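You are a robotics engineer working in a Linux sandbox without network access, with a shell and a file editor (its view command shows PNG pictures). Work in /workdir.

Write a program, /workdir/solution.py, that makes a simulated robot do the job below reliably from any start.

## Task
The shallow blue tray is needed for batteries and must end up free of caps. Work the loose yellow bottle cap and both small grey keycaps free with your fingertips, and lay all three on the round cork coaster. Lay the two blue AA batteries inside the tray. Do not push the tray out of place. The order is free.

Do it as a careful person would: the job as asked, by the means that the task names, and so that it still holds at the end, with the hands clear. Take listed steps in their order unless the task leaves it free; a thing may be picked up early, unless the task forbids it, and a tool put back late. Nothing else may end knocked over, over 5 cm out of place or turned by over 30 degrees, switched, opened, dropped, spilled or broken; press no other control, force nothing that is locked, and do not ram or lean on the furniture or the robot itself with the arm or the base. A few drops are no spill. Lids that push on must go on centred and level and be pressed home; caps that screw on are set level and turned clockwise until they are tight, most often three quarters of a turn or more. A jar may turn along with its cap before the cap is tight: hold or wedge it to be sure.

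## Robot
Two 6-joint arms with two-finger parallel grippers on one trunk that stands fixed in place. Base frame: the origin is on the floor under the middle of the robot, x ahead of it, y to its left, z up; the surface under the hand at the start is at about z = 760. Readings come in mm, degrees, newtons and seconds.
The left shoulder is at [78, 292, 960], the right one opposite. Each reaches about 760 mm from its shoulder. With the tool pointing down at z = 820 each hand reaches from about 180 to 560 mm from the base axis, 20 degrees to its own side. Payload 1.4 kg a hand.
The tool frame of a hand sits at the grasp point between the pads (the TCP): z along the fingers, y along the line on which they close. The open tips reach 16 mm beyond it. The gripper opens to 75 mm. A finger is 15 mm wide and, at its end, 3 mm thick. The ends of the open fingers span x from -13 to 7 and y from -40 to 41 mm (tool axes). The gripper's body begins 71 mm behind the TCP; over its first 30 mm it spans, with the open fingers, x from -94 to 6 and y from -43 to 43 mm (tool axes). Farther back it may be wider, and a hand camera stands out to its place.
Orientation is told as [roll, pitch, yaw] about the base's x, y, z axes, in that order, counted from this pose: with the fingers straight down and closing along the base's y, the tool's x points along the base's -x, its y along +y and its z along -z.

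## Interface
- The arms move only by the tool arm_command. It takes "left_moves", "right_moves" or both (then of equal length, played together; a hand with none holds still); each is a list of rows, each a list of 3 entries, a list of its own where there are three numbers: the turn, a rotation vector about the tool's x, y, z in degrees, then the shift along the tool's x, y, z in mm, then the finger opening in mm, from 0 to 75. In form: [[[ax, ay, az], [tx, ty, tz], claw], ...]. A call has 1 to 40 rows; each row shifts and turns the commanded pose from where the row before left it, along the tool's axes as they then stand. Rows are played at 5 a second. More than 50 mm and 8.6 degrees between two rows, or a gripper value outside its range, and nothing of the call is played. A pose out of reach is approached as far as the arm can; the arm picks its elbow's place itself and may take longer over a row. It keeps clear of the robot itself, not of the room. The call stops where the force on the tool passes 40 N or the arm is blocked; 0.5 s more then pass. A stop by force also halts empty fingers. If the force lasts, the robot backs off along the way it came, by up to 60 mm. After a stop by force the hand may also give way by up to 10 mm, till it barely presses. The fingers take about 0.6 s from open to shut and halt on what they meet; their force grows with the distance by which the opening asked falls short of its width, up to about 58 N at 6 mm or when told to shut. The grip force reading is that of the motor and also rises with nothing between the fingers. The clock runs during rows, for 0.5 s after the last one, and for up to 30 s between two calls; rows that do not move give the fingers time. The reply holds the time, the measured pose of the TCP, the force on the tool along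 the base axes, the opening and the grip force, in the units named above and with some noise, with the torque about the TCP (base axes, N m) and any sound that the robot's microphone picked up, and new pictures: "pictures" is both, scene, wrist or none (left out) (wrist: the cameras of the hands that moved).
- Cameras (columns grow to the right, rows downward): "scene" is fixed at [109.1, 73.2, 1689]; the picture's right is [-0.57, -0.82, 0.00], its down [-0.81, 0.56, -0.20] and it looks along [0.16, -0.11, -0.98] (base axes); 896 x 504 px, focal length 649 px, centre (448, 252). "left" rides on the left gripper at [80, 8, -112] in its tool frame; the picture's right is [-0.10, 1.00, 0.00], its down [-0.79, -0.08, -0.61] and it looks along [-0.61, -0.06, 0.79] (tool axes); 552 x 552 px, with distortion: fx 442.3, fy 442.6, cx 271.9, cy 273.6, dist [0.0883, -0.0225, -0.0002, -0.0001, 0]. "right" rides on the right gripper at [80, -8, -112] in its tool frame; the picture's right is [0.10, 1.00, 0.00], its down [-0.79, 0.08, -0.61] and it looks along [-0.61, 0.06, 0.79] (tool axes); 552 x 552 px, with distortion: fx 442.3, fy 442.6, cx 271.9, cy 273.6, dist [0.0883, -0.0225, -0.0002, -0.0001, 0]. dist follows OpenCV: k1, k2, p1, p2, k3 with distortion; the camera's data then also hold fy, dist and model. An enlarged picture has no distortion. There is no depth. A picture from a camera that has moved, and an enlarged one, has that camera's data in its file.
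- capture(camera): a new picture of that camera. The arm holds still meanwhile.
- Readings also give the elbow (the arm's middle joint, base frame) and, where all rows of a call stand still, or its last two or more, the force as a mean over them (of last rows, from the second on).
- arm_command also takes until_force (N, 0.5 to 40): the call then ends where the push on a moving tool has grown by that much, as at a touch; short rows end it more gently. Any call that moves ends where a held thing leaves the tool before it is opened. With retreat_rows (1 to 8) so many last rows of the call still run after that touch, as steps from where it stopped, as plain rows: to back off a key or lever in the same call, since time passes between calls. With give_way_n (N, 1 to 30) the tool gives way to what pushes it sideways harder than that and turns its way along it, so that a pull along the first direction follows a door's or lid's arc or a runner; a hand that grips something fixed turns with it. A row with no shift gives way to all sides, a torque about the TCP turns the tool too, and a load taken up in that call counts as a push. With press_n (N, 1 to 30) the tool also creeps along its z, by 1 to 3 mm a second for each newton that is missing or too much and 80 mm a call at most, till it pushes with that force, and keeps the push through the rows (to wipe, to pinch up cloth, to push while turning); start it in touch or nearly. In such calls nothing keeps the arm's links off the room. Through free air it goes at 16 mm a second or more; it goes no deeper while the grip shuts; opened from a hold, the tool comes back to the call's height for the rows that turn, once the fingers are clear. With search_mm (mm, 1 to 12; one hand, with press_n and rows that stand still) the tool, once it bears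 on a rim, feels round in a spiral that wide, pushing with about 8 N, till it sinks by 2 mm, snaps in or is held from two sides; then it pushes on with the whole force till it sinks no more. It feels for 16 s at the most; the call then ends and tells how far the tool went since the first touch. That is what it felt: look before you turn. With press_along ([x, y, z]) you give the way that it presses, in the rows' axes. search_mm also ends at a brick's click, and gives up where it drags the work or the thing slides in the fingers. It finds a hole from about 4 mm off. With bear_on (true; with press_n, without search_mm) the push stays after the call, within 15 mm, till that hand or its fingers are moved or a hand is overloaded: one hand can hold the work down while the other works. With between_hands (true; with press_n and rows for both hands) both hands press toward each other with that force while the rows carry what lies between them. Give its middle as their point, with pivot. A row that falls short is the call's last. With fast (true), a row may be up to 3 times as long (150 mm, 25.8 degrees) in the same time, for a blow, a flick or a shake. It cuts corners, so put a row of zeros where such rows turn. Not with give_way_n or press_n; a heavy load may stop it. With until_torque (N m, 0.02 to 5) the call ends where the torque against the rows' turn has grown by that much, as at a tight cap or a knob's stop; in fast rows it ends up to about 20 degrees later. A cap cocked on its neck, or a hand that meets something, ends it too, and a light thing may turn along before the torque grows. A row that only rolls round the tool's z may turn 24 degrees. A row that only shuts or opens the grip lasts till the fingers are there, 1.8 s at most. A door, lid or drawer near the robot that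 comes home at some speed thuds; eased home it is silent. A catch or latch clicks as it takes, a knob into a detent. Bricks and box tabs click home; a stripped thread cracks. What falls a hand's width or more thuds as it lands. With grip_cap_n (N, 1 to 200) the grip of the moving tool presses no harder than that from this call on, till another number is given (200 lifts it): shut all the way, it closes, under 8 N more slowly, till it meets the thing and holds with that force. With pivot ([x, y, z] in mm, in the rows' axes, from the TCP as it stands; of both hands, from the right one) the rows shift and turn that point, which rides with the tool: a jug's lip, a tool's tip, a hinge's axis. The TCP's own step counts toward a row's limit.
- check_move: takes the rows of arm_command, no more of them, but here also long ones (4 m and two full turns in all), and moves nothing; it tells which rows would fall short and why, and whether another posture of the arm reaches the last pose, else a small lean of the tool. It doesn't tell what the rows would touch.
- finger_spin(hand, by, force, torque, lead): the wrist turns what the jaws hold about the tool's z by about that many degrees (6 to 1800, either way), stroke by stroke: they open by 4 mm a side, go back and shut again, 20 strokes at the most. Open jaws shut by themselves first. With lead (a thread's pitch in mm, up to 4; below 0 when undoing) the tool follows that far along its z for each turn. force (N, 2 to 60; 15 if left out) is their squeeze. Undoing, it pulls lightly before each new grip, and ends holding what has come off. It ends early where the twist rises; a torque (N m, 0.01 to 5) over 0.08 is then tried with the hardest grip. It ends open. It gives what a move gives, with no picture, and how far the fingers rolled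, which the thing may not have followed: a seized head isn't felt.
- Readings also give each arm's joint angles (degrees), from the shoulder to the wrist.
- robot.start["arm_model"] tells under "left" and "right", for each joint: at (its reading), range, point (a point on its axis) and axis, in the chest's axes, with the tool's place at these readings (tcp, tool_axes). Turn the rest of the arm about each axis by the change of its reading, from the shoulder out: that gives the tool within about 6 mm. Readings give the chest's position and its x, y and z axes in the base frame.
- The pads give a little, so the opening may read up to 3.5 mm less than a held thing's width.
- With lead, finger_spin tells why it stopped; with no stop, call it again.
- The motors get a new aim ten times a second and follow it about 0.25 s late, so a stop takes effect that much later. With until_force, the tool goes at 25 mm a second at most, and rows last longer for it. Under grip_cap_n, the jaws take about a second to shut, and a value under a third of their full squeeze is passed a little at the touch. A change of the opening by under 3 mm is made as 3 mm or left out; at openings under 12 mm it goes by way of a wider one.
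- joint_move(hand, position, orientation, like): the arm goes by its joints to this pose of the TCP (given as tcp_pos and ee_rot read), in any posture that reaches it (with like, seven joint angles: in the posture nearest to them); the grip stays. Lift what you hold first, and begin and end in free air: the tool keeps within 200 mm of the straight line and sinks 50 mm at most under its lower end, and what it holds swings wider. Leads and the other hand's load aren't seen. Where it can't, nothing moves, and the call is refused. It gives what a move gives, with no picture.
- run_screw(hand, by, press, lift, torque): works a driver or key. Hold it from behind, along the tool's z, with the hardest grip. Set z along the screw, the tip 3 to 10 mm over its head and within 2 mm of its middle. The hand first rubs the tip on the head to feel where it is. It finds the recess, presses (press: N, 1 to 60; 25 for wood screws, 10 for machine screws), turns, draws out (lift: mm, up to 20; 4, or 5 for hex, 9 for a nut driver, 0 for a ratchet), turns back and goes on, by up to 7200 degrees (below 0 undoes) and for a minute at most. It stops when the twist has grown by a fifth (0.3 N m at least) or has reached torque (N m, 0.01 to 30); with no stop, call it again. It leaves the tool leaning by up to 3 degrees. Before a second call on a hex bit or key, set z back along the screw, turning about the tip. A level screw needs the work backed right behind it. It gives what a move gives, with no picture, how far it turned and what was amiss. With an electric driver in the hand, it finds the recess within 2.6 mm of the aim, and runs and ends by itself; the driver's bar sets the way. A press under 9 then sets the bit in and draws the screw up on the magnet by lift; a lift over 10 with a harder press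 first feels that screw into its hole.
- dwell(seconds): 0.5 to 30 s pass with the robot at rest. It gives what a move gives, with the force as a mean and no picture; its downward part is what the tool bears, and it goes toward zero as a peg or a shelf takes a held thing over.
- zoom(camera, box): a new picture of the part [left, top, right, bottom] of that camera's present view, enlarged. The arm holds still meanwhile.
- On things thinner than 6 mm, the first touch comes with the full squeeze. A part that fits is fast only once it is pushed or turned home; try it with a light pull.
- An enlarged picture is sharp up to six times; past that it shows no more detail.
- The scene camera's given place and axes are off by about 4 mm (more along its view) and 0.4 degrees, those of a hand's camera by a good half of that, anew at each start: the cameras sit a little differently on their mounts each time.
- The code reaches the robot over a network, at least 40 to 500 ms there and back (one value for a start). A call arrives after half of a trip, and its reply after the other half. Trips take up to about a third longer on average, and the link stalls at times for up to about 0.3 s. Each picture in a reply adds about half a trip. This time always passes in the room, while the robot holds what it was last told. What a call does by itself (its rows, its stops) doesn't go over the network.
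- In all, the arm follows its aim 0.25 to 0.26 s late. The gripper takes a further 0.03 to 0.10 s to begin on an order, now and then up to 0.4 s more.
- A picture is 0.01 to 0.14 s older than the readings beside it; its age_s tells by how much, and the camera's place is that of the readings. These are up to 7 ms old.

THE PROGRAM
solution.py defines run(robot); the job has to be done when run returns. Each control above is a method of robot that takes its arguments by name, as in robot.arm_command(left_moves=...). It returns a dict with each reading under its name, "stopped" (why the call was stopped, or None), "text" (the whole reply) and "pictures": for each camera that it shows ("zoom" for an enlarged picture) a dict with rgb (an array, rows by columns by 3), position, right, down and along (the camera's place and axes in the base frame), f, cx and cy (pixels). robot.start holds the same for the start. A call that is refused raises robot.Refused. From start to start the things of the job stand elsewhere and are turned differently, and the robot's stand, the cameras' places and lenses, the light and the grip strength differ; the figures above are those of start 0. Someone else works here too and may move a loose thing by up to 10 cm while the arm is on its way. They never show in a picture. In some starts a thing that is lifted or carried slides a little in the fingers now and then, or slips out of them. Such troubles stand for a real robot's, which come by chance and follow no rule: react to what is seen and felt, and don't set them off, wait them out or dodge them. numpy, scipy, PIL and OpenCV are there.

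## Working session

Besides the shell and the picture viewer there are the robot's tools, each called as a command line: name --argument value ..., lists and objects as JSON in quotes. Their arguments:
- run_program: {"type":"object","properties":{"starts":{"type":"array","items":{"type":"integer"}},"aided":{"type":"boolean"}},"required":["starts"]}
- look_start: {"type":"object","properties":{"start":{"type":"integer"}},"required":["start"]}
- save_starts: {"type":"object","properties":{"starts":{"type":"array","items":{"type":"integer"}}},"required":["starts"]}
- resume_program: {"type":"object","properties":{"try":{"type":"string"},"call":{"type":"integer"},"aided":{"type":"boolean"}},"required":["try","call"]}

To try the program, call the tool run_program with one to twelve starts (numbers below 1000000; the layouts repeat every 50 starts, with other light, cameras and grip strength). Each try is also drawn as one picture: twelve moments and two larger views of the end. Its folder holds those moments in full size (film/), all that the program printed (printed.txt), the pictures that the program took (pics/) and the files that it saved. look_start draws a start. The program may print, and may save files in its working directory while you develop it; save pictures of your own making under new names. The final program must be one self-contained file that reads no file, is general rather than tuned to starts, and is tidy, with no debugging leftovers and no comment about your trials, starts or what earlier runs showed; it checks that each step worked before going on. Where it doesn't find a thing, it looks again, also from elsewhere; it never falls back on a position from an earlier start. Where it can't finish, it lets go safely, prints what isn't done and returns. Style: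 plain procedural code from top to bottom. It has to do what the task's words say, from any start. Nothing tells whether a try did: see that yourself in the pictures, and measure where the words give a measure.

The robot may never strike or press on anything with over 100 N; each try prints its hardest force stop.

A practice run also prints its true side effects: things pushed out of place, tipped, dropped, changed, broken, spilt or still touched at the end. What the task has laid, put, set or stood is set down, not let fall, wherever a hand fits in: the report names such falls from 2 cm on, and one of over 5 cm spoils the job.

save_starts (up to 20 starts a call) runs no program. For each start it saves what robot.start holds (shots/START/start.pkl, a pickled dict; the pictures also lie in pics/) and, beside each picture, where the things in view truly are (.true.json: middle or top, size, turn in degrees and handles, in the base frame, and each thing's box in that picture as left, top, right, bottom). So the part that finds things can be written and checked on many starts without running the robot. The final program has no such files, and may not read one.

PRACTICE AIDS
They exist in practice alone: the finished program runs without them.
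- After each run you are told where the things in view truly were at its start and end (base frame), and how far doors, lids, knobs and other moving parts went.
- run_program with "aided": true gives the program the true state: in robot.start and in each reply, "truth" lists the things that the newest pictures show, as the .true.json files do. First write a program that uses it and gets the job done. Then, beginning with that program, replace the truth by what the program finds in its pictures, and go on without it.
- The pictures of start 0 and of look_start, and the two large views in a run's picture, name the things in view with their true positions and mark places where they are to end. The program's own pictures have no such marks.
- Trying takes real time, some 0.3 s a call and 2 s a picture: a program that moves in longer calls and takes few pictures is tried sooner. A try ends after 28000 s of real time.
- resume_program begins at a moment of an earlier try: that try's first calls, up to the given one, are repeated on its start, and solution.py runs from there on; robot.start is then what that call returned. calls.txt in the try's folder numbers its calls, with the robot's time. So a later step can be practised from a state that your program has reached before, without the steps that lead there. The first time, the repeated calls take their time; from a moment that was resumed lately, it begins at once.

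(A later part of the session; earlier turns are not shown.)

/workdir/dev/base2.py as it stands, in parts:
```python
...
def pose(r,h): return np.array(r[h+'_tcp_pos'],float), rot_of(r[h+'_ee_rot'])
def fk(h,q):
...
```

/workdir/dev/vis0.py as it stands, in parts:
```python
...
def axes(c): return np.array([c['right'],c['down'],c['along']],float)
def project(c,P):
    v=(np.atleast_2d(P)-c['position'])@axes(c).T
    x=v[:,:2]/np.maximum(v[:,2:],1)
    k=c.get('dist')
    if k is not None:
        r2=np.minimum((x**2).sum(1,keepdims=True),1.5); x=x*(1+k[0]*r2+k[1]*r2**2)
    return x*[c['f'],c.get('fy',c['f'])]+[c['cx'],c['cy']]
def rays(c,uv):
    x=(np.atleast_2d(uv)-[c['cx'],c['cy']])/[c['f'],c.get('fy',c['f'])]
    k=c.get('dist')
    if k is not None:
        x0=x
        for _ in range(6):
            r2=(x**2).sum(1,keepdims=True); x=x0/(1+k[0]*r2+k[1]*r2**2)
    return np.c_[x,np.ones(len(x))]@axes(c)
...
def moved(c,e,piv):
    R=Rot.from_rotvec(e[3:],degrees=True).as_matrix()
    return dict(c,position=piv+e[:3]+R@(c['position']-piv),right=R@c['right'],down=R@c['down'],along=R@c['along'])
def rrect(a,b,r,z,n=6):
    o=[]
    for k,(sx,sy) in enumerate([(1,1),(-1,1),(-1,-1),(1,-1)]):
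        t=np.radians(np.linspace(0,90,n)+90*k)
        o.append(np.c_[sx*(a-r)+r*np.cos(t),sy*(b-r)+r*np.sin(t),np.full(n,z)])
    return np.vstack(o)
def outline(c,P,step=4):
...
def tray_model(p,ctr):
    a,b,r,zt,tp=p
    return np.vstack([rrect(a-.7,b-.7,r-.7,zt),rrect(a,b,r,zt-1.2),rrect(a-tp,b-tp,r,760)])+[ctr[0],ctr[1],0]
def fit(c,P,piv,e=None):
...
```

run_program --starts '[8]' --aided true

```text
start 8: the program ran to its end; ended at 152 s after 113 calls; force stops 0; side effects: none; picture: runs/006_start8/film.png
truly, at the start (base frame, mm): lid middle [400.0, -25.0, 770.0], turned 180.0 degrees; coaster middle [306.0, 216.0, 763.0], turned 163.0 degrees; spare w keycap middle [415.0, 28.0, 768.0], turned 180.0 degrees; spare a keycap middle [385.0, 28.0, 768.0], turned 180.0 degrees; alkaline battery middle [370.0, -175.0, 767.0], turned -175.0 degrees; battery tray top [400.0, 0.0, 763.0], turned 180.0 degrees; alkaline battery middle [289.0, -171.0, 767.0], turned -88.0 degrees; battery tray middle [400.0, 0.0, 767.0], turned 180.0 degrees; remote dim key middle [532.0, -238.0, 771.0], slid to -0.0 (shut 0.0, open 2.0); teal memory stick middle [514.0, -110.0, 764.0], turned -108.0 degrees; remote colour key middle [545.0, -207.0, 771.0], slid to -0.0 (shut 0.0, open 2.0); light strip remote middle [540.0, -205.0, 765.0], turned 180.0 degrees; remote power key middle [557.0, -176.0, 771.0], slid to -0.0 (shut 0.0, open 2.0); orange memory stick middle [522.0, -73.0, 764.0], turned -76.0 degrees; mobile phone middle [565.0, 37.0, 764.0], turned -156.0 degrees; wireless charging pad middle [672.0, -150.0, 764.0], turned 180.0 degrees
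truly, at the end (base frame, mm): lid middle [400.0, -25.0, 770.0], turned 180.0 degrees; coaster middle [306.0, 216.0, 763.0], turned 163.0 degrees; spare w keycap middle [415.0, 28.0, 768.0], turned 180.0 degrees; spare a keycap middle [385.0, 28.0, 768.0], turned 180.0 degrees; alkaline battery middle [370.0, -175.0, 767.0], turned -175.0 degrees; battery tray top [400.0, 0.0, 763.0], turned 180.0 degrees; battery tray middle [400.0, 0.0, 767.0], turned 180.0 degrees; orange memory stick middle [522.0, -73.0, 764.0], turned -76.0 degrees; teal memory stick middle [514.0, -110.0, 764.0], turned -108.0 degrees; mobile phone middle [565.0, 37.0, 764.0], turned -156.0 degrees; remote power key middle [557.0, -176.0, 771.0], slid to -0.0 (shut 0.0, open 2.0); light strip remote middle [540.0, -205.0, 765.0], turned 180.0 degrees; remote colour key middle [545.0, -207.0, 771.0], slid to -0.0 (shut 0.0, open 2.0); remote dim key middle [532.0, -238.0, 771.0], slid to -0.0 (shut 0.0, open 2.0); sponge middle [700.0, 5.0, 776.0]; wireless charging pad middle [672.0, -150.0, 764.0], turned 180.0 degrees
truly, parts that move: remote dim key slides from 0 (shut) to 2 (open) mm: -0 at the start, -0 to -0 on the way, -0 at the end; remote colour key slides from 0 (shut) to 2 (open) mm: -0 at the start, -0 to -0 on the way, -0 at the end; remote power key slides from 0 (shut) to 2 (open) mm: -0 at the start, -0 to -0 on the way, -0 at the end
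.12  0.31 -0.23  0.01  0.31] F [4.5, 1.6, -1.6]  
s2     r err [0.32 1.02 2.01] d [-0.03 -0.47 -0.14  0.07 -0.14  0.13] lag [ 0.1  -1.2   0.19 -0.33 -0.01  0.37] F [1.7, 1.4, -1.5]  
s      r err [0.82 0.92 2.01] d [-0.29  0.12 -0.43  0.22  0.05 -0.18] lag [-0.14  0.65  0.03 -0.07  0.16 -0.1 ] F [-3.2, -3.2, -0.2]  
s2     r err [ 0.32  0.72 -0.39] d [-0.02 -0.01  0.48 -0.37  0.01  0.08] lag [-0.18  0.54  0.52 -0.18  0.04 -0.06] F [-1.5, -1.2, 1.8]  
s      r err [-0.58  0.22 -0.99] d [-0.06  0.41  0.69 -1.01 -0.11 -0.24] lag [-0.26  0.29  0.95 -0.79 -0.23 -0.38] F [0.5, 1.0, 2.4]  
s2     r err [-0.58 -0.48 -2.59] d [-0.08 -0.36  0.43 -0.49 -0.08 -0.2 ] lag [-0.23 -0.95  0.87 -0.54 -0.06 -0.09] F [3.3, 4.0, 0.2]  
s      r err [-0.78 -0.98  0.01] d [ 0.03  0.33  0.59 -1.2   0.17  0.29] lag [-0.26  0.81  0.62 -0.57  0.11  0.27] F [-0.8, -0.7, 2.4]  
s2     r err [ 2.32  1.52 -1.09] d [ 0.    0.16 -0.25 -0.02 -0.04  0.09] lag [-0.21  0.23  0.24 -0.55  0.15  0.32] F [-2.1, -2.1, 1.3]
```

```bash
cd /workdir; grep -v '^$' runs/006_start8/printed.txt | head -78 | sed 's/  */ /g'; python3 -c "
import cv2,numpy as np,pickle
L=pickle.load(open('runs/006_start8/log.pkl','rb'))
z=[r['pictures']['zoom']['rgb'] for t,h,p,R,r in L if t=='zs']
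cv2.imwrite('dev/v.png',np.hstack(z)[:,:,::-1])"
```

```text
park r err [-0.2 0.4 -0.2] d [-25.19 -22.3 18.75 3.86 0.32 -25.29] lag [-0.44 -0.56 0.32 0.37 -0.15 -0.3 ] F [3.2, -1.1, 1.6] 
r l err [-1.72 -0.37 -0.33] d [ 18.18 13.69 -3.39 -22.44 7.56 7.45] lag [ 0.08 0.86 -0.89 -0.08 0.51 0.15] F [-4.1, 5.3, -0.1] 
r2 l err [-0.52 -1.07 -0.33] d [-0.04 0.21 -0.43 0.22 0.36 -0.03] lag [-0.02 0.77 -0.81 0.31 0.31 0.05] F [-2.9, 3.3, -0.2] 
r l err [-0.94 1.63 -1.54] d [ 1.82 -14.7 23.18 -17.91 -2.41 -26.12] lag [ 0.18 -0.57 -0.01 -0.11 -0.24 -0.39] F [4.7, -4.7, 0.4] 
r2 l err [-0.74 0.23 -1.04] d [ 0.06 0.08 -0.46 0.19 -0.08 -0.21] lag [ 0.1 0.42 -0.29 0. -0.27 -0.26] F [-2.4, 2.4, 0.0] 
r l err [-0.98 -0.14 0.12] d [ -1.77 9.53 -13.97 9.47 -1. 15.19] lag [-0.29 0.95 -0.93 0.66 -0.47 0.11] F [-3.2, 3.0, 0.2] 
r2 l err [ 0.32 0.36 -0.68] d [-0.17 0.3 -0.47 0.36 -0.21 -0.07] lag [-0.21 0.74 -0.72 0.49 -0.33 -0.08] F [-4.0, 3.9, -0.1] 
r l err [-1.05 0.85 -0.51] d [ -5.41 -15.36 14.26 -5.46 -13.65 -34.55] lag [-0.2 -0.43 0.03 -0.12 -0.35 -0.28] F [3.5, -3.8, -0.6] 
r2 l err [-1.55 1.25 -0.61] d [ 0.01 0.22 -0.42 0.18 -0.02 -0.1 ] lag [-0.19 0.75 -0.65 0.07 -0.32 -0.35] F [-3.2, 2.1, -0.5] 
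r l err [-0.1 -0.53 -0.41] d [ 9.06 8.49 -14.21 11.19 16.26 22.08] lag [ 0.13 0.93 -1.04 0.81 0.4 0.41] F [-3.3, 3.4, -1.3] 
r2 l err [-0. -1.23 0.39] d [ 0.01 0.18 -0.39 0.51 0.25 0.23] lag [ 0.09 0.73 -0.59 0.42 0.52 0.28] F [-1.8, 2.1, -0.6] 
r l err [0.04 0.08 0.93] d [ -6.12 -10.27 18.96 -18.05 -8.32 -11.26] lag [-0.13 -0.48 0.41 -0.31 -0.25 -0.33] F [3.5, -3.4, 1.0] 
r2 l err [-0.96 1.08 -1.87] d [-0.01 0.17 -0.04 -0.01 -0.1 -0.15] lag [-0.06 0.73 -0.09 0.07 -0.14 -0.22] F [-0.6, 0.5, 0.5] 
r l err [ 0.31 -0.04 -0.41] d [-0.09 4.47 -7.62 8.4 -0.32 10.58] lag [-0.13 0.63 -0.4 0.33 -0.2 0.31] F [-3.5, 2.4, 0.8] 
r2 l err [-0.49 0.16 0.49] d [-0.01 -0.1 0.05 0.03 -0.05 0.13] lag [-0.15 -0.59 -0.39 0.09 -0.22 0.23] F [-0.6, 1.2, -1.2] 
r l err [-0.78 0.85 -0.99] d [ -1.31 0.12 2.99 -5.53 -5.46 -25.8 ] lag [-0.08 0.49 0.54 -0.65 -0.09 -0.05] F [-0.4, -0.9, 2.4] 
r2 l err [-0.08 0.35 -1.79] d [ 0.07 -0.17 0.09 -0.35 0.13 0.13] lag [ 0.13 -0.69 0.15 -0.15 0.1 0.19] F [3.5, -3.4, -0.3] 
r l err [-2.32 0.28 -0.82] d [ -0.03 10.4 -19.47 16.68 1.13 9.56] lag [ 0.03 0.99 -1.17 0.61 0.32 0.52] F [-4.2, 3.5, -0.2] 
r2 l err [ 0.38 -0.12 -0.42] d [-0.13 0.34 -0.72 0.31 0.17 0.33] lag [-0.09 0.68 -0.58 0.29 0.31 0.22] F [-5.4, 2.7, -2.0] 
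r l err [-0.61 1.06 -1.32] d [ -4.1 -6.93 20.13 -20.99 -7.92 -14.52] lag [-0.12 -0.6 0.07 -0.03 -0.4 -0.42] F [-0.2, -0.2, -0.1] 
r2 l err [-0.31 0.76 -0.62] d [-0. 0.05 -0.37 0.27 -0.25 -0.24] lag [-0.15 -0.61 -0.62 0.36 -0.56 -0.38] F [-2.1, 1.4, -2.0] 
r l err [-0.61 1.39 -0.6 ] d [ 3.56 -0.56 5.33 -8.96 8.21 16.9 ] lag [ 0.28 -0.48 0.03 -0.07 0.32 0.23] F [0.0, 0.0, 0.0] 
r2 l err [-0.31 0.29 -1. ] d [ 0.16 0.17 -0.42 0.23 0.17 0.05] lag [ 0.24 0.49 -0.41 0.21 0.27 0.32] F [-3.6, 2.9, 0.3] 
r l err [-0.6 0.89 -0.78] d [ 0.12 8.88 -21.48 22.54 -3.04 -10.9 ] lag [ 0.23 0.82 -0.9 0.59 -0.33 -0.25] F [-5.0, 4.1, 0.2] 
r2 l err [ 0.3 -0.11 0.92] d [-0.02 0.17 -0.45 0.29 -0.18 -0.07] lag [ 0.22 0.98 -0.96 0.68 -0.42 -0.25] F [-3.5, 4.0, 0.1] 
a l err [-1.38 0.78 -2.99] d [ 3.7 1.68 2.63 -6.39 12.52 28.55] lag [ 0.18 0.63 0.38 -0.39 0.17 0.2 ] F [0.3, 1.0, 1.6] 
a l err [ 0.42 -0.32 -1.09] d [-0.04 -0.35 -0.07 -0.09 0.02 0.02] lag [ 0.24 -0.93 -0.24 -0.41 0.21 0.28] F [-0.1, 1.0, -1.6] 
s l err [ 1.32 -0.72 1.31] d [-0.28 -0.69 0.9 -0.32 -0.04 -0.18] lag [-0.14 -0.82 0.52 -0.22 0.07 -0.18] F [3.5, -4.2, -1.1] 
s2 l err [-1.18 1.88 -1.49] d [-0.02 0.11 0.07 0.19 -0.18 0. ] lag [-0.04 0.63 0.26 0.19 -0.11 -0.04] F [-0.8, 0.0, 2.1] 
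s l err [-0.68 1.98 -0.19] d [ 0.67 0.81 -1.65 0.48 0.24 0.7 ] lag [ 0.26 0.85 -0.79 0.24 0.14 0.01] F [-3.3, 3.9, 0.6] 
s2 l err [ 1.72 -2.22 0.71] d [ 0.14 0.2 -0.34 -0.06 -0.01 -0.16] lag [ 0.2 0.67 -0.39 -0.11 0.15 -0.21] F [-2.0, 1.9, 0.4] 
s l err [-2.78 0.48 -2.39] d [-0.62 -0.14 0.34 0.17 -0.19 -0.55] lag [-0.29 -0.69 -0.01 0.39 -0.16 -0.49] F [4.4, -6.1, -0.5] 
s2 l err [-1.28 1.68 -1.19] d [-0.17 -0.04 -0.46 0.09 -0.01 -0.28] lag [-0.19 -0.65 -0.68 0.21 -0.11 -0.54] F [0.6, -0.4, -1.5] 
s l err [-1.08 0.78 -0.89] d [ 0.61 -0.9 1.27 -0.73 0.22 0.36] lag [ 0.11 -0.54 0.06 -0.13 0.13 0.06] F [-1.3, 1.6, -0.6] 
s2 l err [-1.38 0.78 -0.99] d [-0.01 0.11 -0.38 0.17 -0.02 -0.12] lag [-0.03 0.75 -0.84 0.43 -0.14 -0.24] F [-2.5, 2.6, -0.3] 
s l err [ 0.82 -1.72 2.81] d [-0.42 0.3 -1.45 0.97 -0.38 -0.31] lag [-0.24 0.77 -0.22 -0.03 -0.26 -0.43] F [-1.4, 1.4, 0.2] 
s2 l err [-0.28 0.98 -1.89] d [-0.12 0.02 0.62 -0.46 -0.11 -0.19] lag [-0.21 0.58 0.29 -0.19 -0.31 -0.11] F [0.0, -0.7, 1.2] 
s l err [-0.78 0.98 -0.29] d [ 0.02 0.35 0.46 -1.03 -0.05 0.29] lag [-0.23 0.7 0.33 -0.45 -0.35 0.07] F [0.2, -0.8, 1.2] 
s2 l err [ 0.32 -0.22 -0.99] d [ 0. 0.05 -0.12 -0.15 -0.09 -0.11] lag [-0.16 0.56 -0.47 -0.26 -0.18 -0.29] F [-3.0, 3.2, -0.3] 
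s l err [-0.88 -0.02 0.51] d [ 0.08 0.49 0.66 -1.12 0.15 -0.11] lag [ 0.08 0.85 0.24 -0.26 0.3 -0.14] F [-0.4, -0.2, 2.0] 
s2 l err [-0.18 -0.22 -1.59] d [-0.04 0.2 -0.21 0.04 0.15 0.16] lag [-0.02 0.57 -0.35 -0.28 -0.02 0.03] F [-3.6, 4.4, 0.6] 
p l err [ 0.1 1. -1. ] d [-10.36 3.58 -4.14 19.99 -4.41 -9.66] lag [ 0.04 0.56 -0.55 0.4 -0.15 -0.32] F [-2.6, 1.5, 1.0] 
t790 l err [-1.2 0.9 -1.4] d [ 0.16 2.62 1.92 -4.64 0. -0.14] lag [ 0.14 0.7 -0.02 0.02 -0.15 -0.3 ] F [2.9, -0.2, 1.1] 
t787 l err [-0.5 -0.1 -1.3] d [ 0.02 0.38 -0.29 -0.19 0. 0.02] lag [ 0.06 0.45 -0.37 -0.33 -0.14 -0.28] F [-3.5, 2.7, -0.2] 
t784 l err [-0.7 1.5 -1.6] d [-0.06 0.08 0.26 -0.54 0.01 0.04] lag [ 0. 0.65 0.01 0.01 -0.15 -0.2 ] F [3.1, -2.4, -0.1] 
t781 l err [ 0.6 -1.2 -0.8] d [ 0.13 0.33 -0.27 -0.17 0. 0.13] lag [ 0.02 0.34 -0.09 -0.35 -0.15 0.08] F [-2.3, 2.3, 1.4] 
t778 l err [0.6 0.4 0.6] d [-0.1 0.03 0.52 -0.55 0. -0.1 ] lag [-0.02 0.41 0.44 -0.35 -0.15 -0.18] F [0.0, -1.2, 0.7] 
t775 l err [-0.5 0.4 1.6] d [ 0.1 0.45 0.14 -0.49 -0. -0. ] lag [ 0.13 0.96 0.3 -0.51 -0.15 -0.17] F [-2.2, 1.7, 3.4] 
t772 l err [-0.1 0.6 4.3] d [ 0.01 0.66 -0. -0.66 -0. 0.01] lag [ 0.18 1.63 0.23 -1. -0.15 -0.12] F [-3.4, 2.3, 6.4] 
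t769 l err [-0.5 0. 7.1] d [ 0.06 1.02 0.06 -0.98 -0. 0.06] lag [ 0.13 2.44 0.49 -1.6 -0.15 0.23] F [0.2, 1.2, 8.2] 
t766 l err [-0.8 -0.3 10. ] d [-0.05 1.37 0.16 -1.43 -0. 0.05] lag [ 0.08 2.8 0.61 -2.06 -0.15 0.23] F [-1.0, 0.0, 8.3] 
t763 l err [-0.1 0.7 12.8] d [-0.1 1.74 0.24 -1.88 -0. -0. ] lag [-0.03 2.96 1.16 -2.83 -0.15 0.22] F [-2.3, 2.0, 11.0] 
p l err [-0.1 0.5 2. ] d [ 0.09 -5.47 -4.05 9.42 0. -0.01] lag [ 0.23 -0.31 -0.53 0.14 -0.05 0.14] F [-2.2, 1.3, -1.6] 
p l err [-1.3 1. 0.2] d [ 0.5 -17.85 33.56 -40.58 1.03 0.09] lag [ 0.28 -0.57 0.51 -0.84 0.16 -0.05] F [2.6, -0.5, -1.1] 
t790 l err [-1.6 0.2 0.2] d [ 0.06 4.05 2. -6.45 0.01 -0.23] lag [ 0.07 0.97 0.02 -0.4 -0.05 -0.17] F [0.7, 0.8, 1.4] 
t787 l err [-1.7 1.4 -2.7] d [-0.19 0.79 -0.31 -0.39 -0.2 0.01] lag [-0.11 0.54 -0.37 -0.76 -0.22 -0.18] F [-3.2, 1.1, 0.6] 
t784 l err [ 0.6 -0.2 0.6] d [ 0.01 0.05 0.25 -1. -0.07 -0. ] lag [-0.14 0.54 0.54 -0.69 -0.33 -0.2 ] F [0.1, -0.5, 1.8] 
t781 l err [-1. 0.6 -1. ] d [-0.02 0.53 0.25 -0.68 -0.11 -0.02] lag [-0.16 0.67 0.17 -0.32 -0.41 -0.13] F [-0.8, 0.2, 1.8] 
t778 l err [-1.3 0.5 -0.8] d [-0.04 0.51 -0.21 -0.31 -0.08 0.05] lag [-0.08 0.72 -0.75 -0.16 -0.15 0.13] F [-3.5, 1.7, 2.3] 
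t775 l err [-1.1 0.8 2.1] d [ 0.04 0.54 -0.15 -0.48 0.18 -0.05] lag [-0.02 1.23 -0.9 -0.76 0.36 -0.18] F [-4.8, 2.3, 4.2] 
t772 l err [-1.5 0. 4.8] d [ 0.1 1.02 -0.02 -1.09 0.21 0. ] lag [ 0. 2.04 -0.54 -2.21 0.34 -0.2 ] F [-6.3, 5.1, 9.1] 
t769 l err [-1. 0.9 7.4] d [-0.12 1.32 0.47 -2.19 0.01 -0.02] lag [-0.03 2.74 0.77 -2.58 0.48 -0.1 ] F [-2.5, 0.5, 13.9] 
t766 l err [-1.5 0.2 10.3] d [ 0.09 1.82 0.44 -2.56 0.15 0.08] lag [ 0.08 3.24 1.19 -3.19 0.46 0.23] F [-2.9, 1.7, 16.2] 
t763 l err [-1.7 0.3 13.1] d [-0.04 2.33 0.53 -3.16 0.13 0.05] lag [ 0.06 4. 0.88 -2.92 0.4 0.13] F [-4.7, 1.6, 18.9] 
p l err [ 1.5 -0.1 1.9] d [-0.06 -7.57 -4.52 12.29 0.07 -0.05] lag [ 0.01 -0.4 -0.4 0.41 0.46 0.12] F [2.7, -1.6, -2.5] 
f l err [-1.8 1.6 -0.7] d [-11.51 -24.81 4.16 7.88 12.25 14.34] lag [ 0.12 -0.07 -0.3 0.76 0.61 0.48] F [1.8, -1.0, -0.1] 
f l err [-0.8 1.7 -2.4] d [ 6.39 18.5 10.98 -75.55 13.84 -13.22] lag [ 0.38 0.73 0.12 -0.48 0.7 -0.22] F [-0.2, 0.9, 2.8] 
f l err [0.6 0.2 2.4] d [ -5.9 -17.84 -12.06 75.72 -13.2 13.49] lag [-0.18 -0.47 -0.18 0.09 -0.43 0.11] F [-1.9, -0.9, -2.6] 
f l err [-1.7 0. -1.9] d [ 12.78 29.33 10.1 -85.05 19.93 -102.81] lag [-0.1 0.49 0.16 0. -0.27 -0.2 ] F [-0.3, -0.5, 1.7] 
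f l err [ 3.2 -0.7 5.4] d [-13.05 -29.31 -10.13 85.15 -20.62 102.73] lag [-0.03 -0.39 0.12 0.45 -0.2 0.32] F [1.1, -1.3, -1.1] 
park l err [-1.7 1.1 -0.7] d [-20.46 9.28 -12.07 41.93 -12.98 -15.88] lag [ 0.19 0.52 -0.57 0.2 -0.1 -0.07] F [-3.5, -1.0, -2.4] 
r r err [-0.67 0.56 -0.42] d [ 46.56 26.62 -13.63 -35.23 -4.83 5.59] lag [ 0.11 0.69 -0.62 -0.11 -0.05 -0.35] F [-2.1, -2.4, 0.5] 
r2 r err [-0.07 0.76 -0.02] d [-0.01 0.04 -0.18 0.19 0.14 -0.53] lag [-0.03 0.58 -0.53 0.3 -0. -0.37] F [-2.1, -2.7, -1.1] 
r r err [-0.9 -0.37 -0.17] d [ 0.53 16.57 -13.69 3.91 -0.45 -4.21] lag [ 0.1 1. -1.19 0.81 -0.14 -0.51] F [-3.6, -3.1, 0.0] 
r2 r err [-0. 0.43 -0.37] d [-0.02 0.35 -0.65 0.51 0.01 -0.15] lag [ 0.1 1.09 -1.24 1.03 -0.14 -0.54] F [-3.8, -3.3, 0.4] 
r r err [-0.46 -0.39 -1.31] d [ -3.56 -11.57 19.63 -17.13 -7.66 -13.52] lag [-0.24 -0.76 0.35 -0.26 -0.4 -0.11] F [6.4, 4.8, -1.8] 
r2 r err [ 0.84 0.11 -0.01] d [-0.12 -0.11 -0.1 0.04 -0.25 0.29] lag [-0.15 -0.73 -0.59 0.08 -0.25 0.15] F [0.5, 0.7, -1.3] 
r r err [-0.9 -0.08 -1.29] d [ 6.22 -2.85 1.63 0.82 17.23 32.74] lag [ 0.03 -0.66 -0.01 0.79 0.14 0.26] F [1.4, 0.9, -0.3] 
```

View /workdir/dev/v.png

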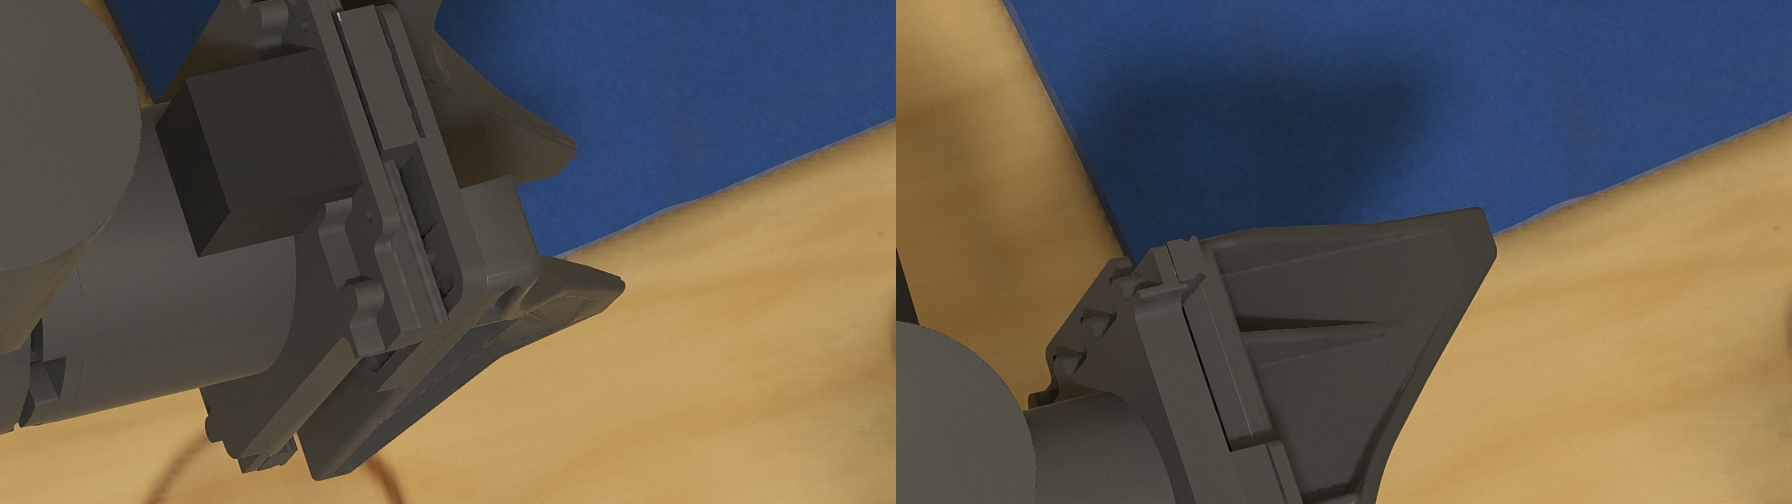

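```bash
cd /workdir; cat > dev/a4.py <<'E'
import sys,pickle; sys.path.insert(0,'dev')
from vis0 import *
import base2 as B
np.set_printoptions(suppress=True,linewidth=200,precision=2)
L=pickle.load(open('runs/006_start8/log.pkl','rb'))
i=[k for k,l in enumerate(L) if l[0]=='zs'][1]
c=L[i][4]['pictures']['zoom'];p,R=B.pose(L[i-1][4],'left')
for uv in [(1482,208),(1486,213),(1497,250),(1495,260),(1360,228),(1250,228),(1200,240),(1440,350),(1388,450),(1375,503),(1210,282),(1272,440)]:
    d=rays(c,np.array(uv)-[896,0])[0];t=((p-c['position'])@R[:,1])/(d@R[:,1]);print(uv,R.T@(c['position']+t*d-p))
for h in ['left','right']:
  for d in ['runs/006_start8','runs/005_start0','runs/005_start3']:
    r=pickle.load(open(d+'/log.pkl','rb'))[0][4];p,R=B.pose(r,h);c=r['pictures'][h]
    print(h,R.T@(c['position']-p),(axes(c)@R).ravel())
# shape calibration
D=[]
for d in ['runs/006_start8','runs/005_start0','runs/005_start3']:
  L=pickle.load(open(d+'/log.pkl','rb'))
  ctr=[t for t in L[0][4]['truth'] if t['name']=='battery tray' and 'centre' in t][0]['centre']
  P=tray_model([37.5,55,5,774,0],ctr)
  for tag,h,p,rpy,r in L[1:]:
    if h in (r.get('pictures') or {}):
        c=r['pictures'][h];piv=np.array(r[h+'_tcp_pos'])
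        e,res,M=fit(c,P,piv);c=dict(c);c.pop('rgb')
        D.append(dict(run=d,h=h,tag=tag,c=c,piv=piv,e=e,M=M,ctr=ctr,q=np.array(r[h+'_joint angles'])[B.J],R=B.pose(r,h)[1],model=L[0][4]['arm_model']))
pickle.dump(D,open('dev/D.pkl','wb'))
def res1(d,sh,e):
    P=tray_model(sh,d['ctr']);A,Bb,T,y,n=d['M'];return ((project(moved(d['c'],e,d['piv']),P[A]*(1-T)+P[Bb]*T)-y)*n).sum(1)
def cost(sh):
    o=[]
    for d in D[::2]:
        s=least_squares(lambda e:res1(d,[37.5,*sh],e),d['e'],loss='cauchy',f_scale=.3);d['e2']=s.x;o.append(s.fun)
    return np.concatenate(o)
s=least_squares(cost,[55,5,774,0.01],loss='cauchy',f_scale=.3,diff_step=None,x_scale=1,max_nfev=12,jac='3-point');print(s.x,np.median(abs(s.fun)))
E
time python3 dev/a4.py
```

```text
(1482, 208) [ 2.41  0.   17.9 ]
(1486, 213) [ 1.06 -0.   18.38]
(1497, 250) [-7.91  0.   17.79]
(1495, 260) [-10.04  -0.    16.51]
(1360, 228) [  4.83   0.   -11.12]
(1250, 228) [ 11.03  -0.   -35.62]
(1200, 240) [ 11.14   0.   -47.65]
(1440, 350) [-27.     0.    -3.17]
(1388, 450) [-46.09   0.   -22.72]
(1375, 503) [-56.94   0.   -29.77]
(1210, 282) [  1.19   0.   -48.73]
(1272, 440) [-37.27  -0.   -47.43]
left [  79.85    7.61 -111.73] [-0.1   1.    0.   -0.79 -0.08 -0.61 -0.61 -0.06  0.79]
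left [  79.31    8.39 -111.84] [-0.1   1.   -0.   -0.79 -0.08 -0.61 -0.61 -0.06  0.79]
left [  79.62    8.15 -111.85] [-0.1   1.   -0.   -0.79 -0.08 -0.61 -0.61 -0.06  0.79]
right [  79.19   -7.96 -112.04] [ 0.1   1.   -0.   -0.79  0.08 -0.61 -0.61  0.06  0.79]
right [  79.52   -7.78 -111.86] [ 0.1   1.    0.   -0.79  0.08 -0.61 -0.61  0.06  0.79]
right [  79.51   -8.12 -111.8 ] [ 0.1   1.   -0.   -0.79  0.08 -0.61 -0.61  0.06  0.79]
[ 54.94   6.11 769.11   0.66] 0.08889069566737254
real	5m21.285s
user	5m17.274s
sys	0m0.882s
```

```bash
cd /workdir; cat > dev/a5.py <<'E'
import sys,pickle; sys.path.insert(0,'dev')
from vis0 import *
L=pickle.load(open('runs/006_start8/log.pkl','rb'))
ctr=[400,0]
P=tray_model([37.5,55,6,774,0],ctr)
o=[]
for tag,h,p,rpy,r in [l for l in L if l[0]=='r2'][1::4]:
    c=r['pictures'][h];piv=np.array(r[h+'_tcp_pos'])
    e,res,M=fit(c,P,piv)
    uv=project(moved(c,e,piv),P);m=uv.mean(0)
    x0,y0=int(max(0,m[0]-160)),int(max(0,m[1]-115))
    im=np.zeros((230,320,3),np.uint8);a=c['rgb'][y0:y0+230,x0:x0+320];im[:a.shape[0],:a.shape[1]]=a
    im=cv2.resize(im,None,fx=2,fy=2,interpolation=cv2.INTER_CUBIC)
    for y in M[3][::2]: cv2.circle(im,tuple(int(round(k)) for k in (y-[x0,y0])*2+.5),1,(255,0,0),-1)
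    o.append(im)
cv2.imwrite('dev/v.png',np.vstack([np.hstack(o[:3]),np.hstack(o[3:6])])[:,:,::-1])
E
python3 dev/a5.py
```

```text
(no output)
```

View /workdir/dev/v.png

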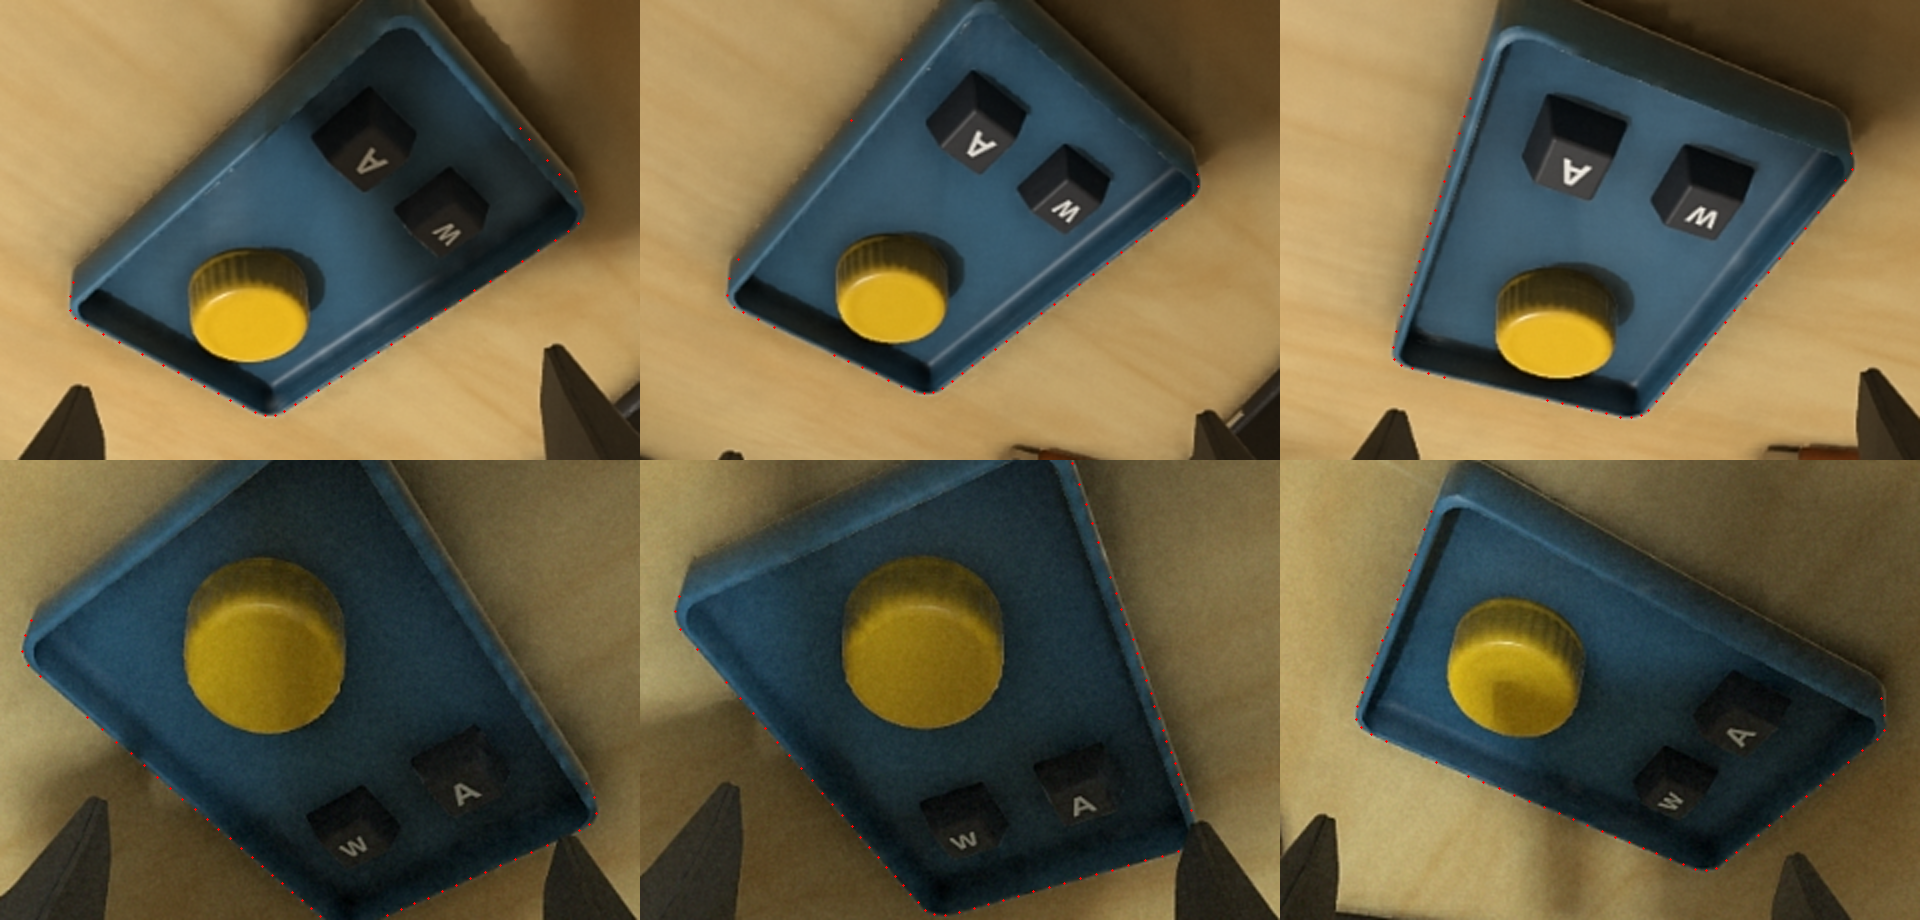

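```bash
cd /workdir; cat > dev/vis1.py <<'E'
from vis0 import *
def ring(r,z,n=28):
    t=np.arange(n)*2*np.pi/n; return np.c_[r*np.cos(t),r*np.sin(t),np.full(n,z)]
def rmat(v): return cv2.Rodrigues(np.radians(np.array(v,float)))[0]
def moved(c,e,piv):
    R=rmat(e[3:])
    return dict(c,position=piv+e[:3]+R@(c['position']-piv),right=R@c['right'],down=R@c['down'],along=R@c['along'])
def prep(c):
    im=cv2.GaussianBlur(c['rgb'].astype(np.float32),(0,0),.8)
    s=cv2.GaussianBlur(im,(0,0),.8)
    return im,(s[...,2]-s[...,0])/(s[...,2]+s[...,0]+10)
def samp(im,p): return cv2.remap(im,p[...,0].astype(np.float32),p[...,1].astype(np.float32),cv2.INTER_LINEAR,borderMode=cv2.BORDER_CONSTANT,borderValue=(np.nan,)*3)
def edges2(pr,x,n,reach,rule):
    im,blue=pr
    s=np.arange(-reach-3,reach+3.1,.5)
    b=samp(blue,x[:,None]+n[:,None]*s[None,:,None])
    sc=np.nan_to_num(rule(b[:,:-12],b[:,12:]),nan=0)*(1-.3*(s[6:-6]/reach)**2)
    k=sc.argmax(1);ok=sc.max(1)>0;d=s[6:-6][k]
    t=np.arange(-3,3.1,.25)
    col=samp(im,x[:,None]+n[:,None]*(d[:,None]+t)[...,None])
    dv=col[:,-1]-col[:,0];dv=dv-.75*dv.mean(1,keepdims=True)
    g=np.diff((col*dv[:,None]).sum(2),axis=1);g=np.maximum(g-.5*g.max(1,keepdims=True),0)
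    d=d+(g*(t[1:]-.125)).sum(1)/(g.sum(1)+1e-9)
    return np.where(ok,d,np.nan)
RULE={'tray':lambda i,o:np.where((i>.05)&(o<-.18),i-o,0),'cap':lambda i,o:np.where((i<-.15)&(o>.1),o-i,0),'key':lambda i,o:np.where((abs(i)<.2)&(o>i+.15),o-i,0)}
def shapes(p):
    a,b,r,cr,ce,kb,kt,ko=p
    return {'tray':np.vstack([rrect(a-1,b-1,r-1,774),rrect(a-.3,b-.3,r-.3,773.7),rrect(a,b,r,773),rrect(a,b,r,760)]),
     'cap':np.vstack([ring(cr-ce,777),ring(cr-.3*ce,777-.3*ce),ring(cr,777-ce),ring(cr,764)]),
     'key':np.vstack([rrect(kt,kt,1,773,3)+[0,ko,0],rrect(kb,kb,1,764,3)])}
SH0=[37.5,55,6,15.8,2,9,6.7,0]
def fitall(c,ctr,piv,e,sh=SH0):
    pr=prep(c);M=shapes(sh)
    items=[('tray',(0,0)),('cap',(0,-25)),('key',(15,28)),('key',(-15,28))]
    for reach in (40,20,8,4,3):
        cm=moved(c,e,piv);D=[]
        for k,o in items[:2] if reach>10 else items:
            off=np.array([ctr[0]+o[0],ctr[1]+o[1],0]);P=M[k]+off
            A,B,T,x,n=outline(cm,P);d=edges2(pr,x,n,reach,RULE[k]);X=P[A]*(1-T)+P[B]*T
            ok=np.isfinite(d)&((X[:,2]>768)|(k!='tray'))
            D.append((k,off,A[ok],B[ok],T[ok],X[ok],(x+n*d[:,None])[ok],n[ok]))
        X,y,nn=[np.vstack([d[i] for d in D]) for i in (5,6,7)]
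        wt=np.concatenate([np.full(len(d[2]),.5 if d[0]=='key' else 1) for d in D])
        f=lambda e:np.r_[wt*((project(moved(c,e,piv),X)-y)*nn).sum(1),e/[20,20,20,5,5,5]*reach/5]
        s=least_squares(f,e,loss='cauchy',f_scale=reach/6);e=s.x
    return e,s.fun[:-6],D
E
cat > dev/a6.py <<'E'
import sys,pickle; sys.path.insert(0,'dev')
from vis1 import *
import base2 as B
np.set_printoptions(suppress=True,linewidth=200,precision=2)
sh=np.array(SH0,float)
for rnd in range(2):
  D=[]
  for d in ['runs/006_start8','runs/005_start0','runs/005_start3']:
    L=pickle.load(open(d+'/log.pkl','rb'))
    ctr=[t for t in L[0][4]['truth'] if t['name']=='battery tray' and 'centre' in t][0]['centre']
    for tag,h,p,rpy,r in L[1:]:
      if h in (r.get('pictures') or {}):
        c=r['pictures'][h];piv=np.array(r[h+'_tcp_pos'])
        e,res,M=fitall(c,ctr,piv,np.zeros(6),sh);c=dict(c);c.pop('rgb')
        D.append(dict(run=d,h=h,tag=tag,c=c,piv=piv,e=e,M=M,ctr=ctr,res=np.median(abs(res)),q=np.array(r[h+'_joint angles'])[B.J],R=B.pose(r,h)[1],model=L[0][4]['arm_model']))
  def res1(d,sh,e):
    M=shapes(sh);cm=moved(d['c'],e,d['piv'])
    return np.concatenate([((project(cm,M[k][A]*(1-T)+M[k][Bb]*T+off)-y)*n).sum(1) for k,off,A,Bb,T,X,y,n in d['M']])
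  H=np.zeros((8,8));g=np.zeros(8)
  for d in D:
    r=res1(d,sh,d['e']);w=1/np.sqrt(1+(r/.6)**2)
    Je=np.array([res1(d,sh,d['e']+1e-3*v)-r for v in np.eye(6)]).T*1e3*w[:,None];Js=np.array([res1(d,sh+1e-3*v,d['e'])-r for v in np.eye(8)]).T*1e3*w[:,None]
    Js-=Je@np.linalg.lstsq(Je,Js,rcond=None)[0];H+=Js.T@Js;g+=Js.T@(r*w)
  sh=sh-np.linalg.solve(H+np.diag([1e3,1e3,1,1,1,1,1,1]),g);print(sh)
pickle.dump(D,open('dev/D.pkl','wb'))
for d in D:
    if d['run'].endswith('8'): print(d['h'][0],d['tag'],d['q'].round(0),d['e'],'%.2f'%d['res'])
E
time python3 dev/a6.py
```

```text
[37.49 54.95  6.01 15.72  2.74  8.76  6.38 -0.05]
[37.46 54.92  5.97 15.68  2.78  8.66  6.3  -0.05]
l r2 [43. 39. 80. 48. 98. 32.] [-0.72  2.29 -1.82 -0.09 -0.46  0.2 ] 0.16
l r2 [ 44.  25. 103.  31.  96.   5.] [-0.53  2.6  -0.96  0.09 -0.39  0.19] 0.14
l r2 [43. 35. 89. 40. 94. 20.] [-1.59  1.56 -1.6  -0.07 -0.51 -0.03] 0.14
l r2 [ 37.  19. 103.  35.  81. -14.] [-1.53  1.58 -0.39  0.04 -0.38  0.13] 0.13
l r2 [46. 28. 89. 47. 97.  8.] [-1.03  2.23 -1.42 -0.04 -0.33  0.11] 0.12
l r2 [ 40.  17. 108.  28.  89.  -3.] [-2.13  1.42 -0.47  0.09 -0.36  0.01] 0.15
l r2 [ 40.  22. 100.  37.  88.   8.] [-2.    1.64 -0.98  0.12 -0.38  0.07] 0.13
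l r2 [ 39.  22. 104.  31.  83. -18.] [-1.45  1.64 -0.84  0.18 -0.26  0.16] 0.16
l r2 [39. 33. 84. 48. 84. -9.] [-1.24  1.37 -1.17 -0.07 -0.23 -0.02] 0.14
l r2 [ 35.  26. 104.  27.  76. -23.] [-0.9   1.93 -0.54  0.25 -0.21  0.15] 0.12
l r2 [ 38.  25. 110.  18.  84.  -6.] [ 0.05  3.47 -0.25  0.2  -0.36  0.28] 0.18
l r2 [ 38.  34.  88.  40.  82. -17.] [ 0.39  3.21 -0.81  0.19 -0.23  0.34] 0.13
l a [42. 36. 91. 34. 94. 11.] [-0.58  3.54 -1.88  0.02 -0.28  0.2 ] 0.16
l s2 [42. 35. 92. 34. 94. 11.] [-1.3   1.56 -1.25  0.04 -0.38  0.02] 0.16
l s2 [42. 36. 90. 34. 94. 12.] [-0.    3.54 -1.59 -0.01 -0.34  0.26] 0.16
l s2 [42. 36. 90. 34. 94. 11.] [-1.85  1.75 -1.91  0.04 -0.33 -0.01] 0.16
l s2 [42. 35. 92. 34. 94. 12.] [-0.3   3.16 -1.39 -0.05 -0.31  0.19] 0.14
l s2 [42. 36. 91. 34. 94. 11.] [-1.41  1.54 -1.15  0.03 -0.37  0.02] 0.17
l s2 [42. 36. 91. 33. 94. 11.] [-1.56  1.87 -1.43  0.04 -0.37 -0.01] 0.16
l s2 [42. 37. 92. 32. 94. 11.] [-0.63  2.58 -1.35  0.03 -0.29  0.13] 0.16
r r2 [ 40.  21. 101.  36.  86.  -1.] [ 1.95 -7.11 -3.06 -1.77  0.24  2.5 ] 0.10
r r2 [40. 37. 88. 40. 85. -5.] [ 3.18 -7.46 -2.26 -1.59  0.59  2.54] 0.13
r r2 [ 37.  26. 108.  22.  78. -19.] [ 0.92 -5.83 -3.34 -1.89  0.05  2.64] 0.11
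r r2 [ 43.  23. 109.  23.  95.  14.] [ 0.8  -6.61 -3.28 -2.3   0.35  2.73] 0.11
r r2 [ 45.  34.  89.  40. 100.  18.] [ 2.3  -7.66 -2.6  -2.11  0.87  2.67] 0.14
r r2 [ 39.  35.  92.  36.  81. -17.] [ 2.43 -6.76 -2.38 -1.57  0.33  2.57] 0.13
r r2 [ 43.  18. 109.  28.  96.  23.] [ 1.05 -7.01 -4.04 -2.26  0.49  2.62] 0.10
r r2 [ 43.  24. 107.  23.  96.  16.] [ 1.52 -7.71 -4.34 -2.48  0.36  2.58] 0.12
r r2 [ 40.  34.  90.  40.  86. -10.] [ 1.75 -5.87 -1.88 -1.67  0.55  2.79] 0.15
r r2 [ 48.  25. 102.  32. 105.  26.] [ 1.61 -7.78 -3.98 -2.6   0.72  2.59] 0.12
r r2 [ 37.  32.  84.  50.  80. -18.] [ 1.64 -4.74 -1.93 -1.4   0.58  2.81] 0.12
r r2 [ 43.  33.  97.  32. 101.  36.] [ 1.38 -7.49 -3.72 -2.23  0.9   2.59] 0.12
r a [42. 36. 91. 34. 94. 11.] [ 0.78 -5.78 -3.49 -2.1   0.69  2.86] 0.14
r s2 [42. 36. 90. 34. 94. 12.] [ 2.71 -7.81 -2.66 -2.03  0.61  2.59] 0.14
r s2 [42. 35. 92. 34. 94. 11.] [ 0.88 -5.77 -3.39 -2.08  0.62  2.85] 0.15
r s2 [42. 36. 90. 34. 94. 11.] [ 0.85 -6.41 -2.72 -2.07  0.63  2.81] 0.14
r s2 [42. 35. 91. 34. 94. 12.] [ 2.06 -7.64 -3.83 -2.13  0.7   2.67] 0.14
r s2 [42. 36. 90. 34. 94. 12.] [ 1.04 -6.26 -2.78 -2.05  0.65  2.84] 0.14
r s2 [42. 36. 91. 33. 94. 11.] [ 0.6  -6.05 -3.07 -2.11  0.62  2.85] 0.14
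r s2 [42. 37. 91. 32. 94. 11.] [ 0.82 -6.44 -2.9  -2.07  0.66  2.86] 0.14
real	0m15.142s
user	0m14.288s
sys	0m0.608s
```

```bash
cd /workdir; cat > dev/a7.py <<'E'
import sys,pickle; sys.path.insert(0,'dev')
from vis1 import *
import base2 as B
np.set_printoptions(suppress=True,linewidth=200,precision=2)
D=pickle.load(open('dev/D.pkl','rb'))
for run in sorted({d['run'] for d in D}):
  for h in ['left','right']:
    S=[d for d in D if d['run']==run and d['h']==h]
    B.S.update(model=S[0]['model'],chest=[0,0,960])
    A=[];y=[]
    for d in S:
        Jm=B.fk(h,d['q'])[2].copy();Jm[3:]=np.degrees(Jm[3:])/200
        R=d['R'];cam=d['c']['position']-d['piv']
        Mt=np.vstack([R,np.zeros((3,3))]);Mr=np.vstack([np.radians(np.cross(R.T,-cam).T),R])
        A.append(np.hstack([Jm,Mt,Mr]));y.append(d['e'])
    W=np.array([1/.7]*3+[1/.1]*3);A=np.array(A);y=np.array(y)
    pr=np.diag(1/np.array([1,1,1,2,2,2,2,2,2,.25,.25,.25]))
    x=np.linalg.lstsq(np.vstack([(A*W[:,None]).reshape(-1,12),pr]),np.r_[(y*W).ravel(),np.zeros(12)],rcond=None)[0]
    print(run[-6:],h,'dq',x[:6],'mount',x[6:],'| mean',y.mean(0),'sd',y.std(0),'res',(y-A@x).std(0))
E
python3 dev/a7.py; python3 -c "
import cv2,numpy as np,pickle
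o=[]
for i in [0,3,8,5,6,12]:
    s=pickle.load(open(f'shots/{i}/start.pkl','rb'))['pictures']
    o.append(np.hstack([s['left']['rgb'][170:330,100:440],s['right']['rgb'][170:330,100:440]]))
cv2.imwrite('dev/v.png',cv2.resize(np.hstack([np.vstack(o[:3]),np.vstack(o[3:])]),None,fx=1.4,fy=1.4)[:,:,::-1])"
```

```text
start0 left dq [ 0.34 -0.19  0.51  0.51  0.88 -4.12] mount [1.   0.54 2.12 0.18 0.31 0.05] | mean [-2.85  5.63 -4.57  2.75 -0.19 -3.82] sd [0.81 0.95 0.44 0.19 0.23 0.14] res [0.64 0.86 0.34 0.08 0.07 0.13]
start0 right dq [ 0.66 -1.16  1.62 -1.6   1.66  3.07] mount [-0.89  0.88  1.97 -0.13  0.15  0.02] | mean [-0.9   4.11  1.04  0.68 -1.   -2.75] sd [1.14 0.76 0.43 0.37 0.35 0.1 ] res [0.55 0.63 0.36 0.06 0.1  0.1 ]
start3 left dq [ 0.54 -1.28  1.28 -0.85  1.    2.54] mount [ 0.93  1.33 -1.47 -0.08  0.07 -0.09] | mean [-3.59  0.37  4.85 -0.85 -0.78  2.27] sd [0.68 0.69 0.27 0.17 0.18 0.14] res [0.64 0.74 0.24 0.08 0.09 0.14]
start3 right dq [ 0.34 -0.3   0.69 -0.6   0.7  -2.28] mount [ 0.33 -1.71 -0.15  0.01  0.02  0.02] | mean [ 0.09 -3.44 -0.75 -1.17 -1.03  2.07] sd [1.05 0.98 0.34 0.17 0.25 0.16] res [0.68 0.81 0.29 0.06 0.1  0.12]
start8 left dq [ 0.05 -0.38  0.91 -0.76  0.48  0.05] mount [ 0.74  0.43 -0.23  0.18  0.02 -0.01] | mean [-1.02  2.22 -1.16  0.05 -0.34  0.12] sd [0.69 0.75 0.49 0.1  0.07 0.11] res [0.7  0.77 0.67 0.07 0.06 0.11]
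start8 right dq [-0.42  0.82 -0.58  1.4   0.29 -3.29] mount [-1.43 -0.05 -0.73 -0.3   0.05 -0.05] | mean [ 1.51 -6.71 -3.08 -2.02  0.56  2.7 ] sd [0.72 0.85 0.68 0.3  0.2  0.12] res [0.69 0.8  0.67 0.05 0.05 0.12]
```

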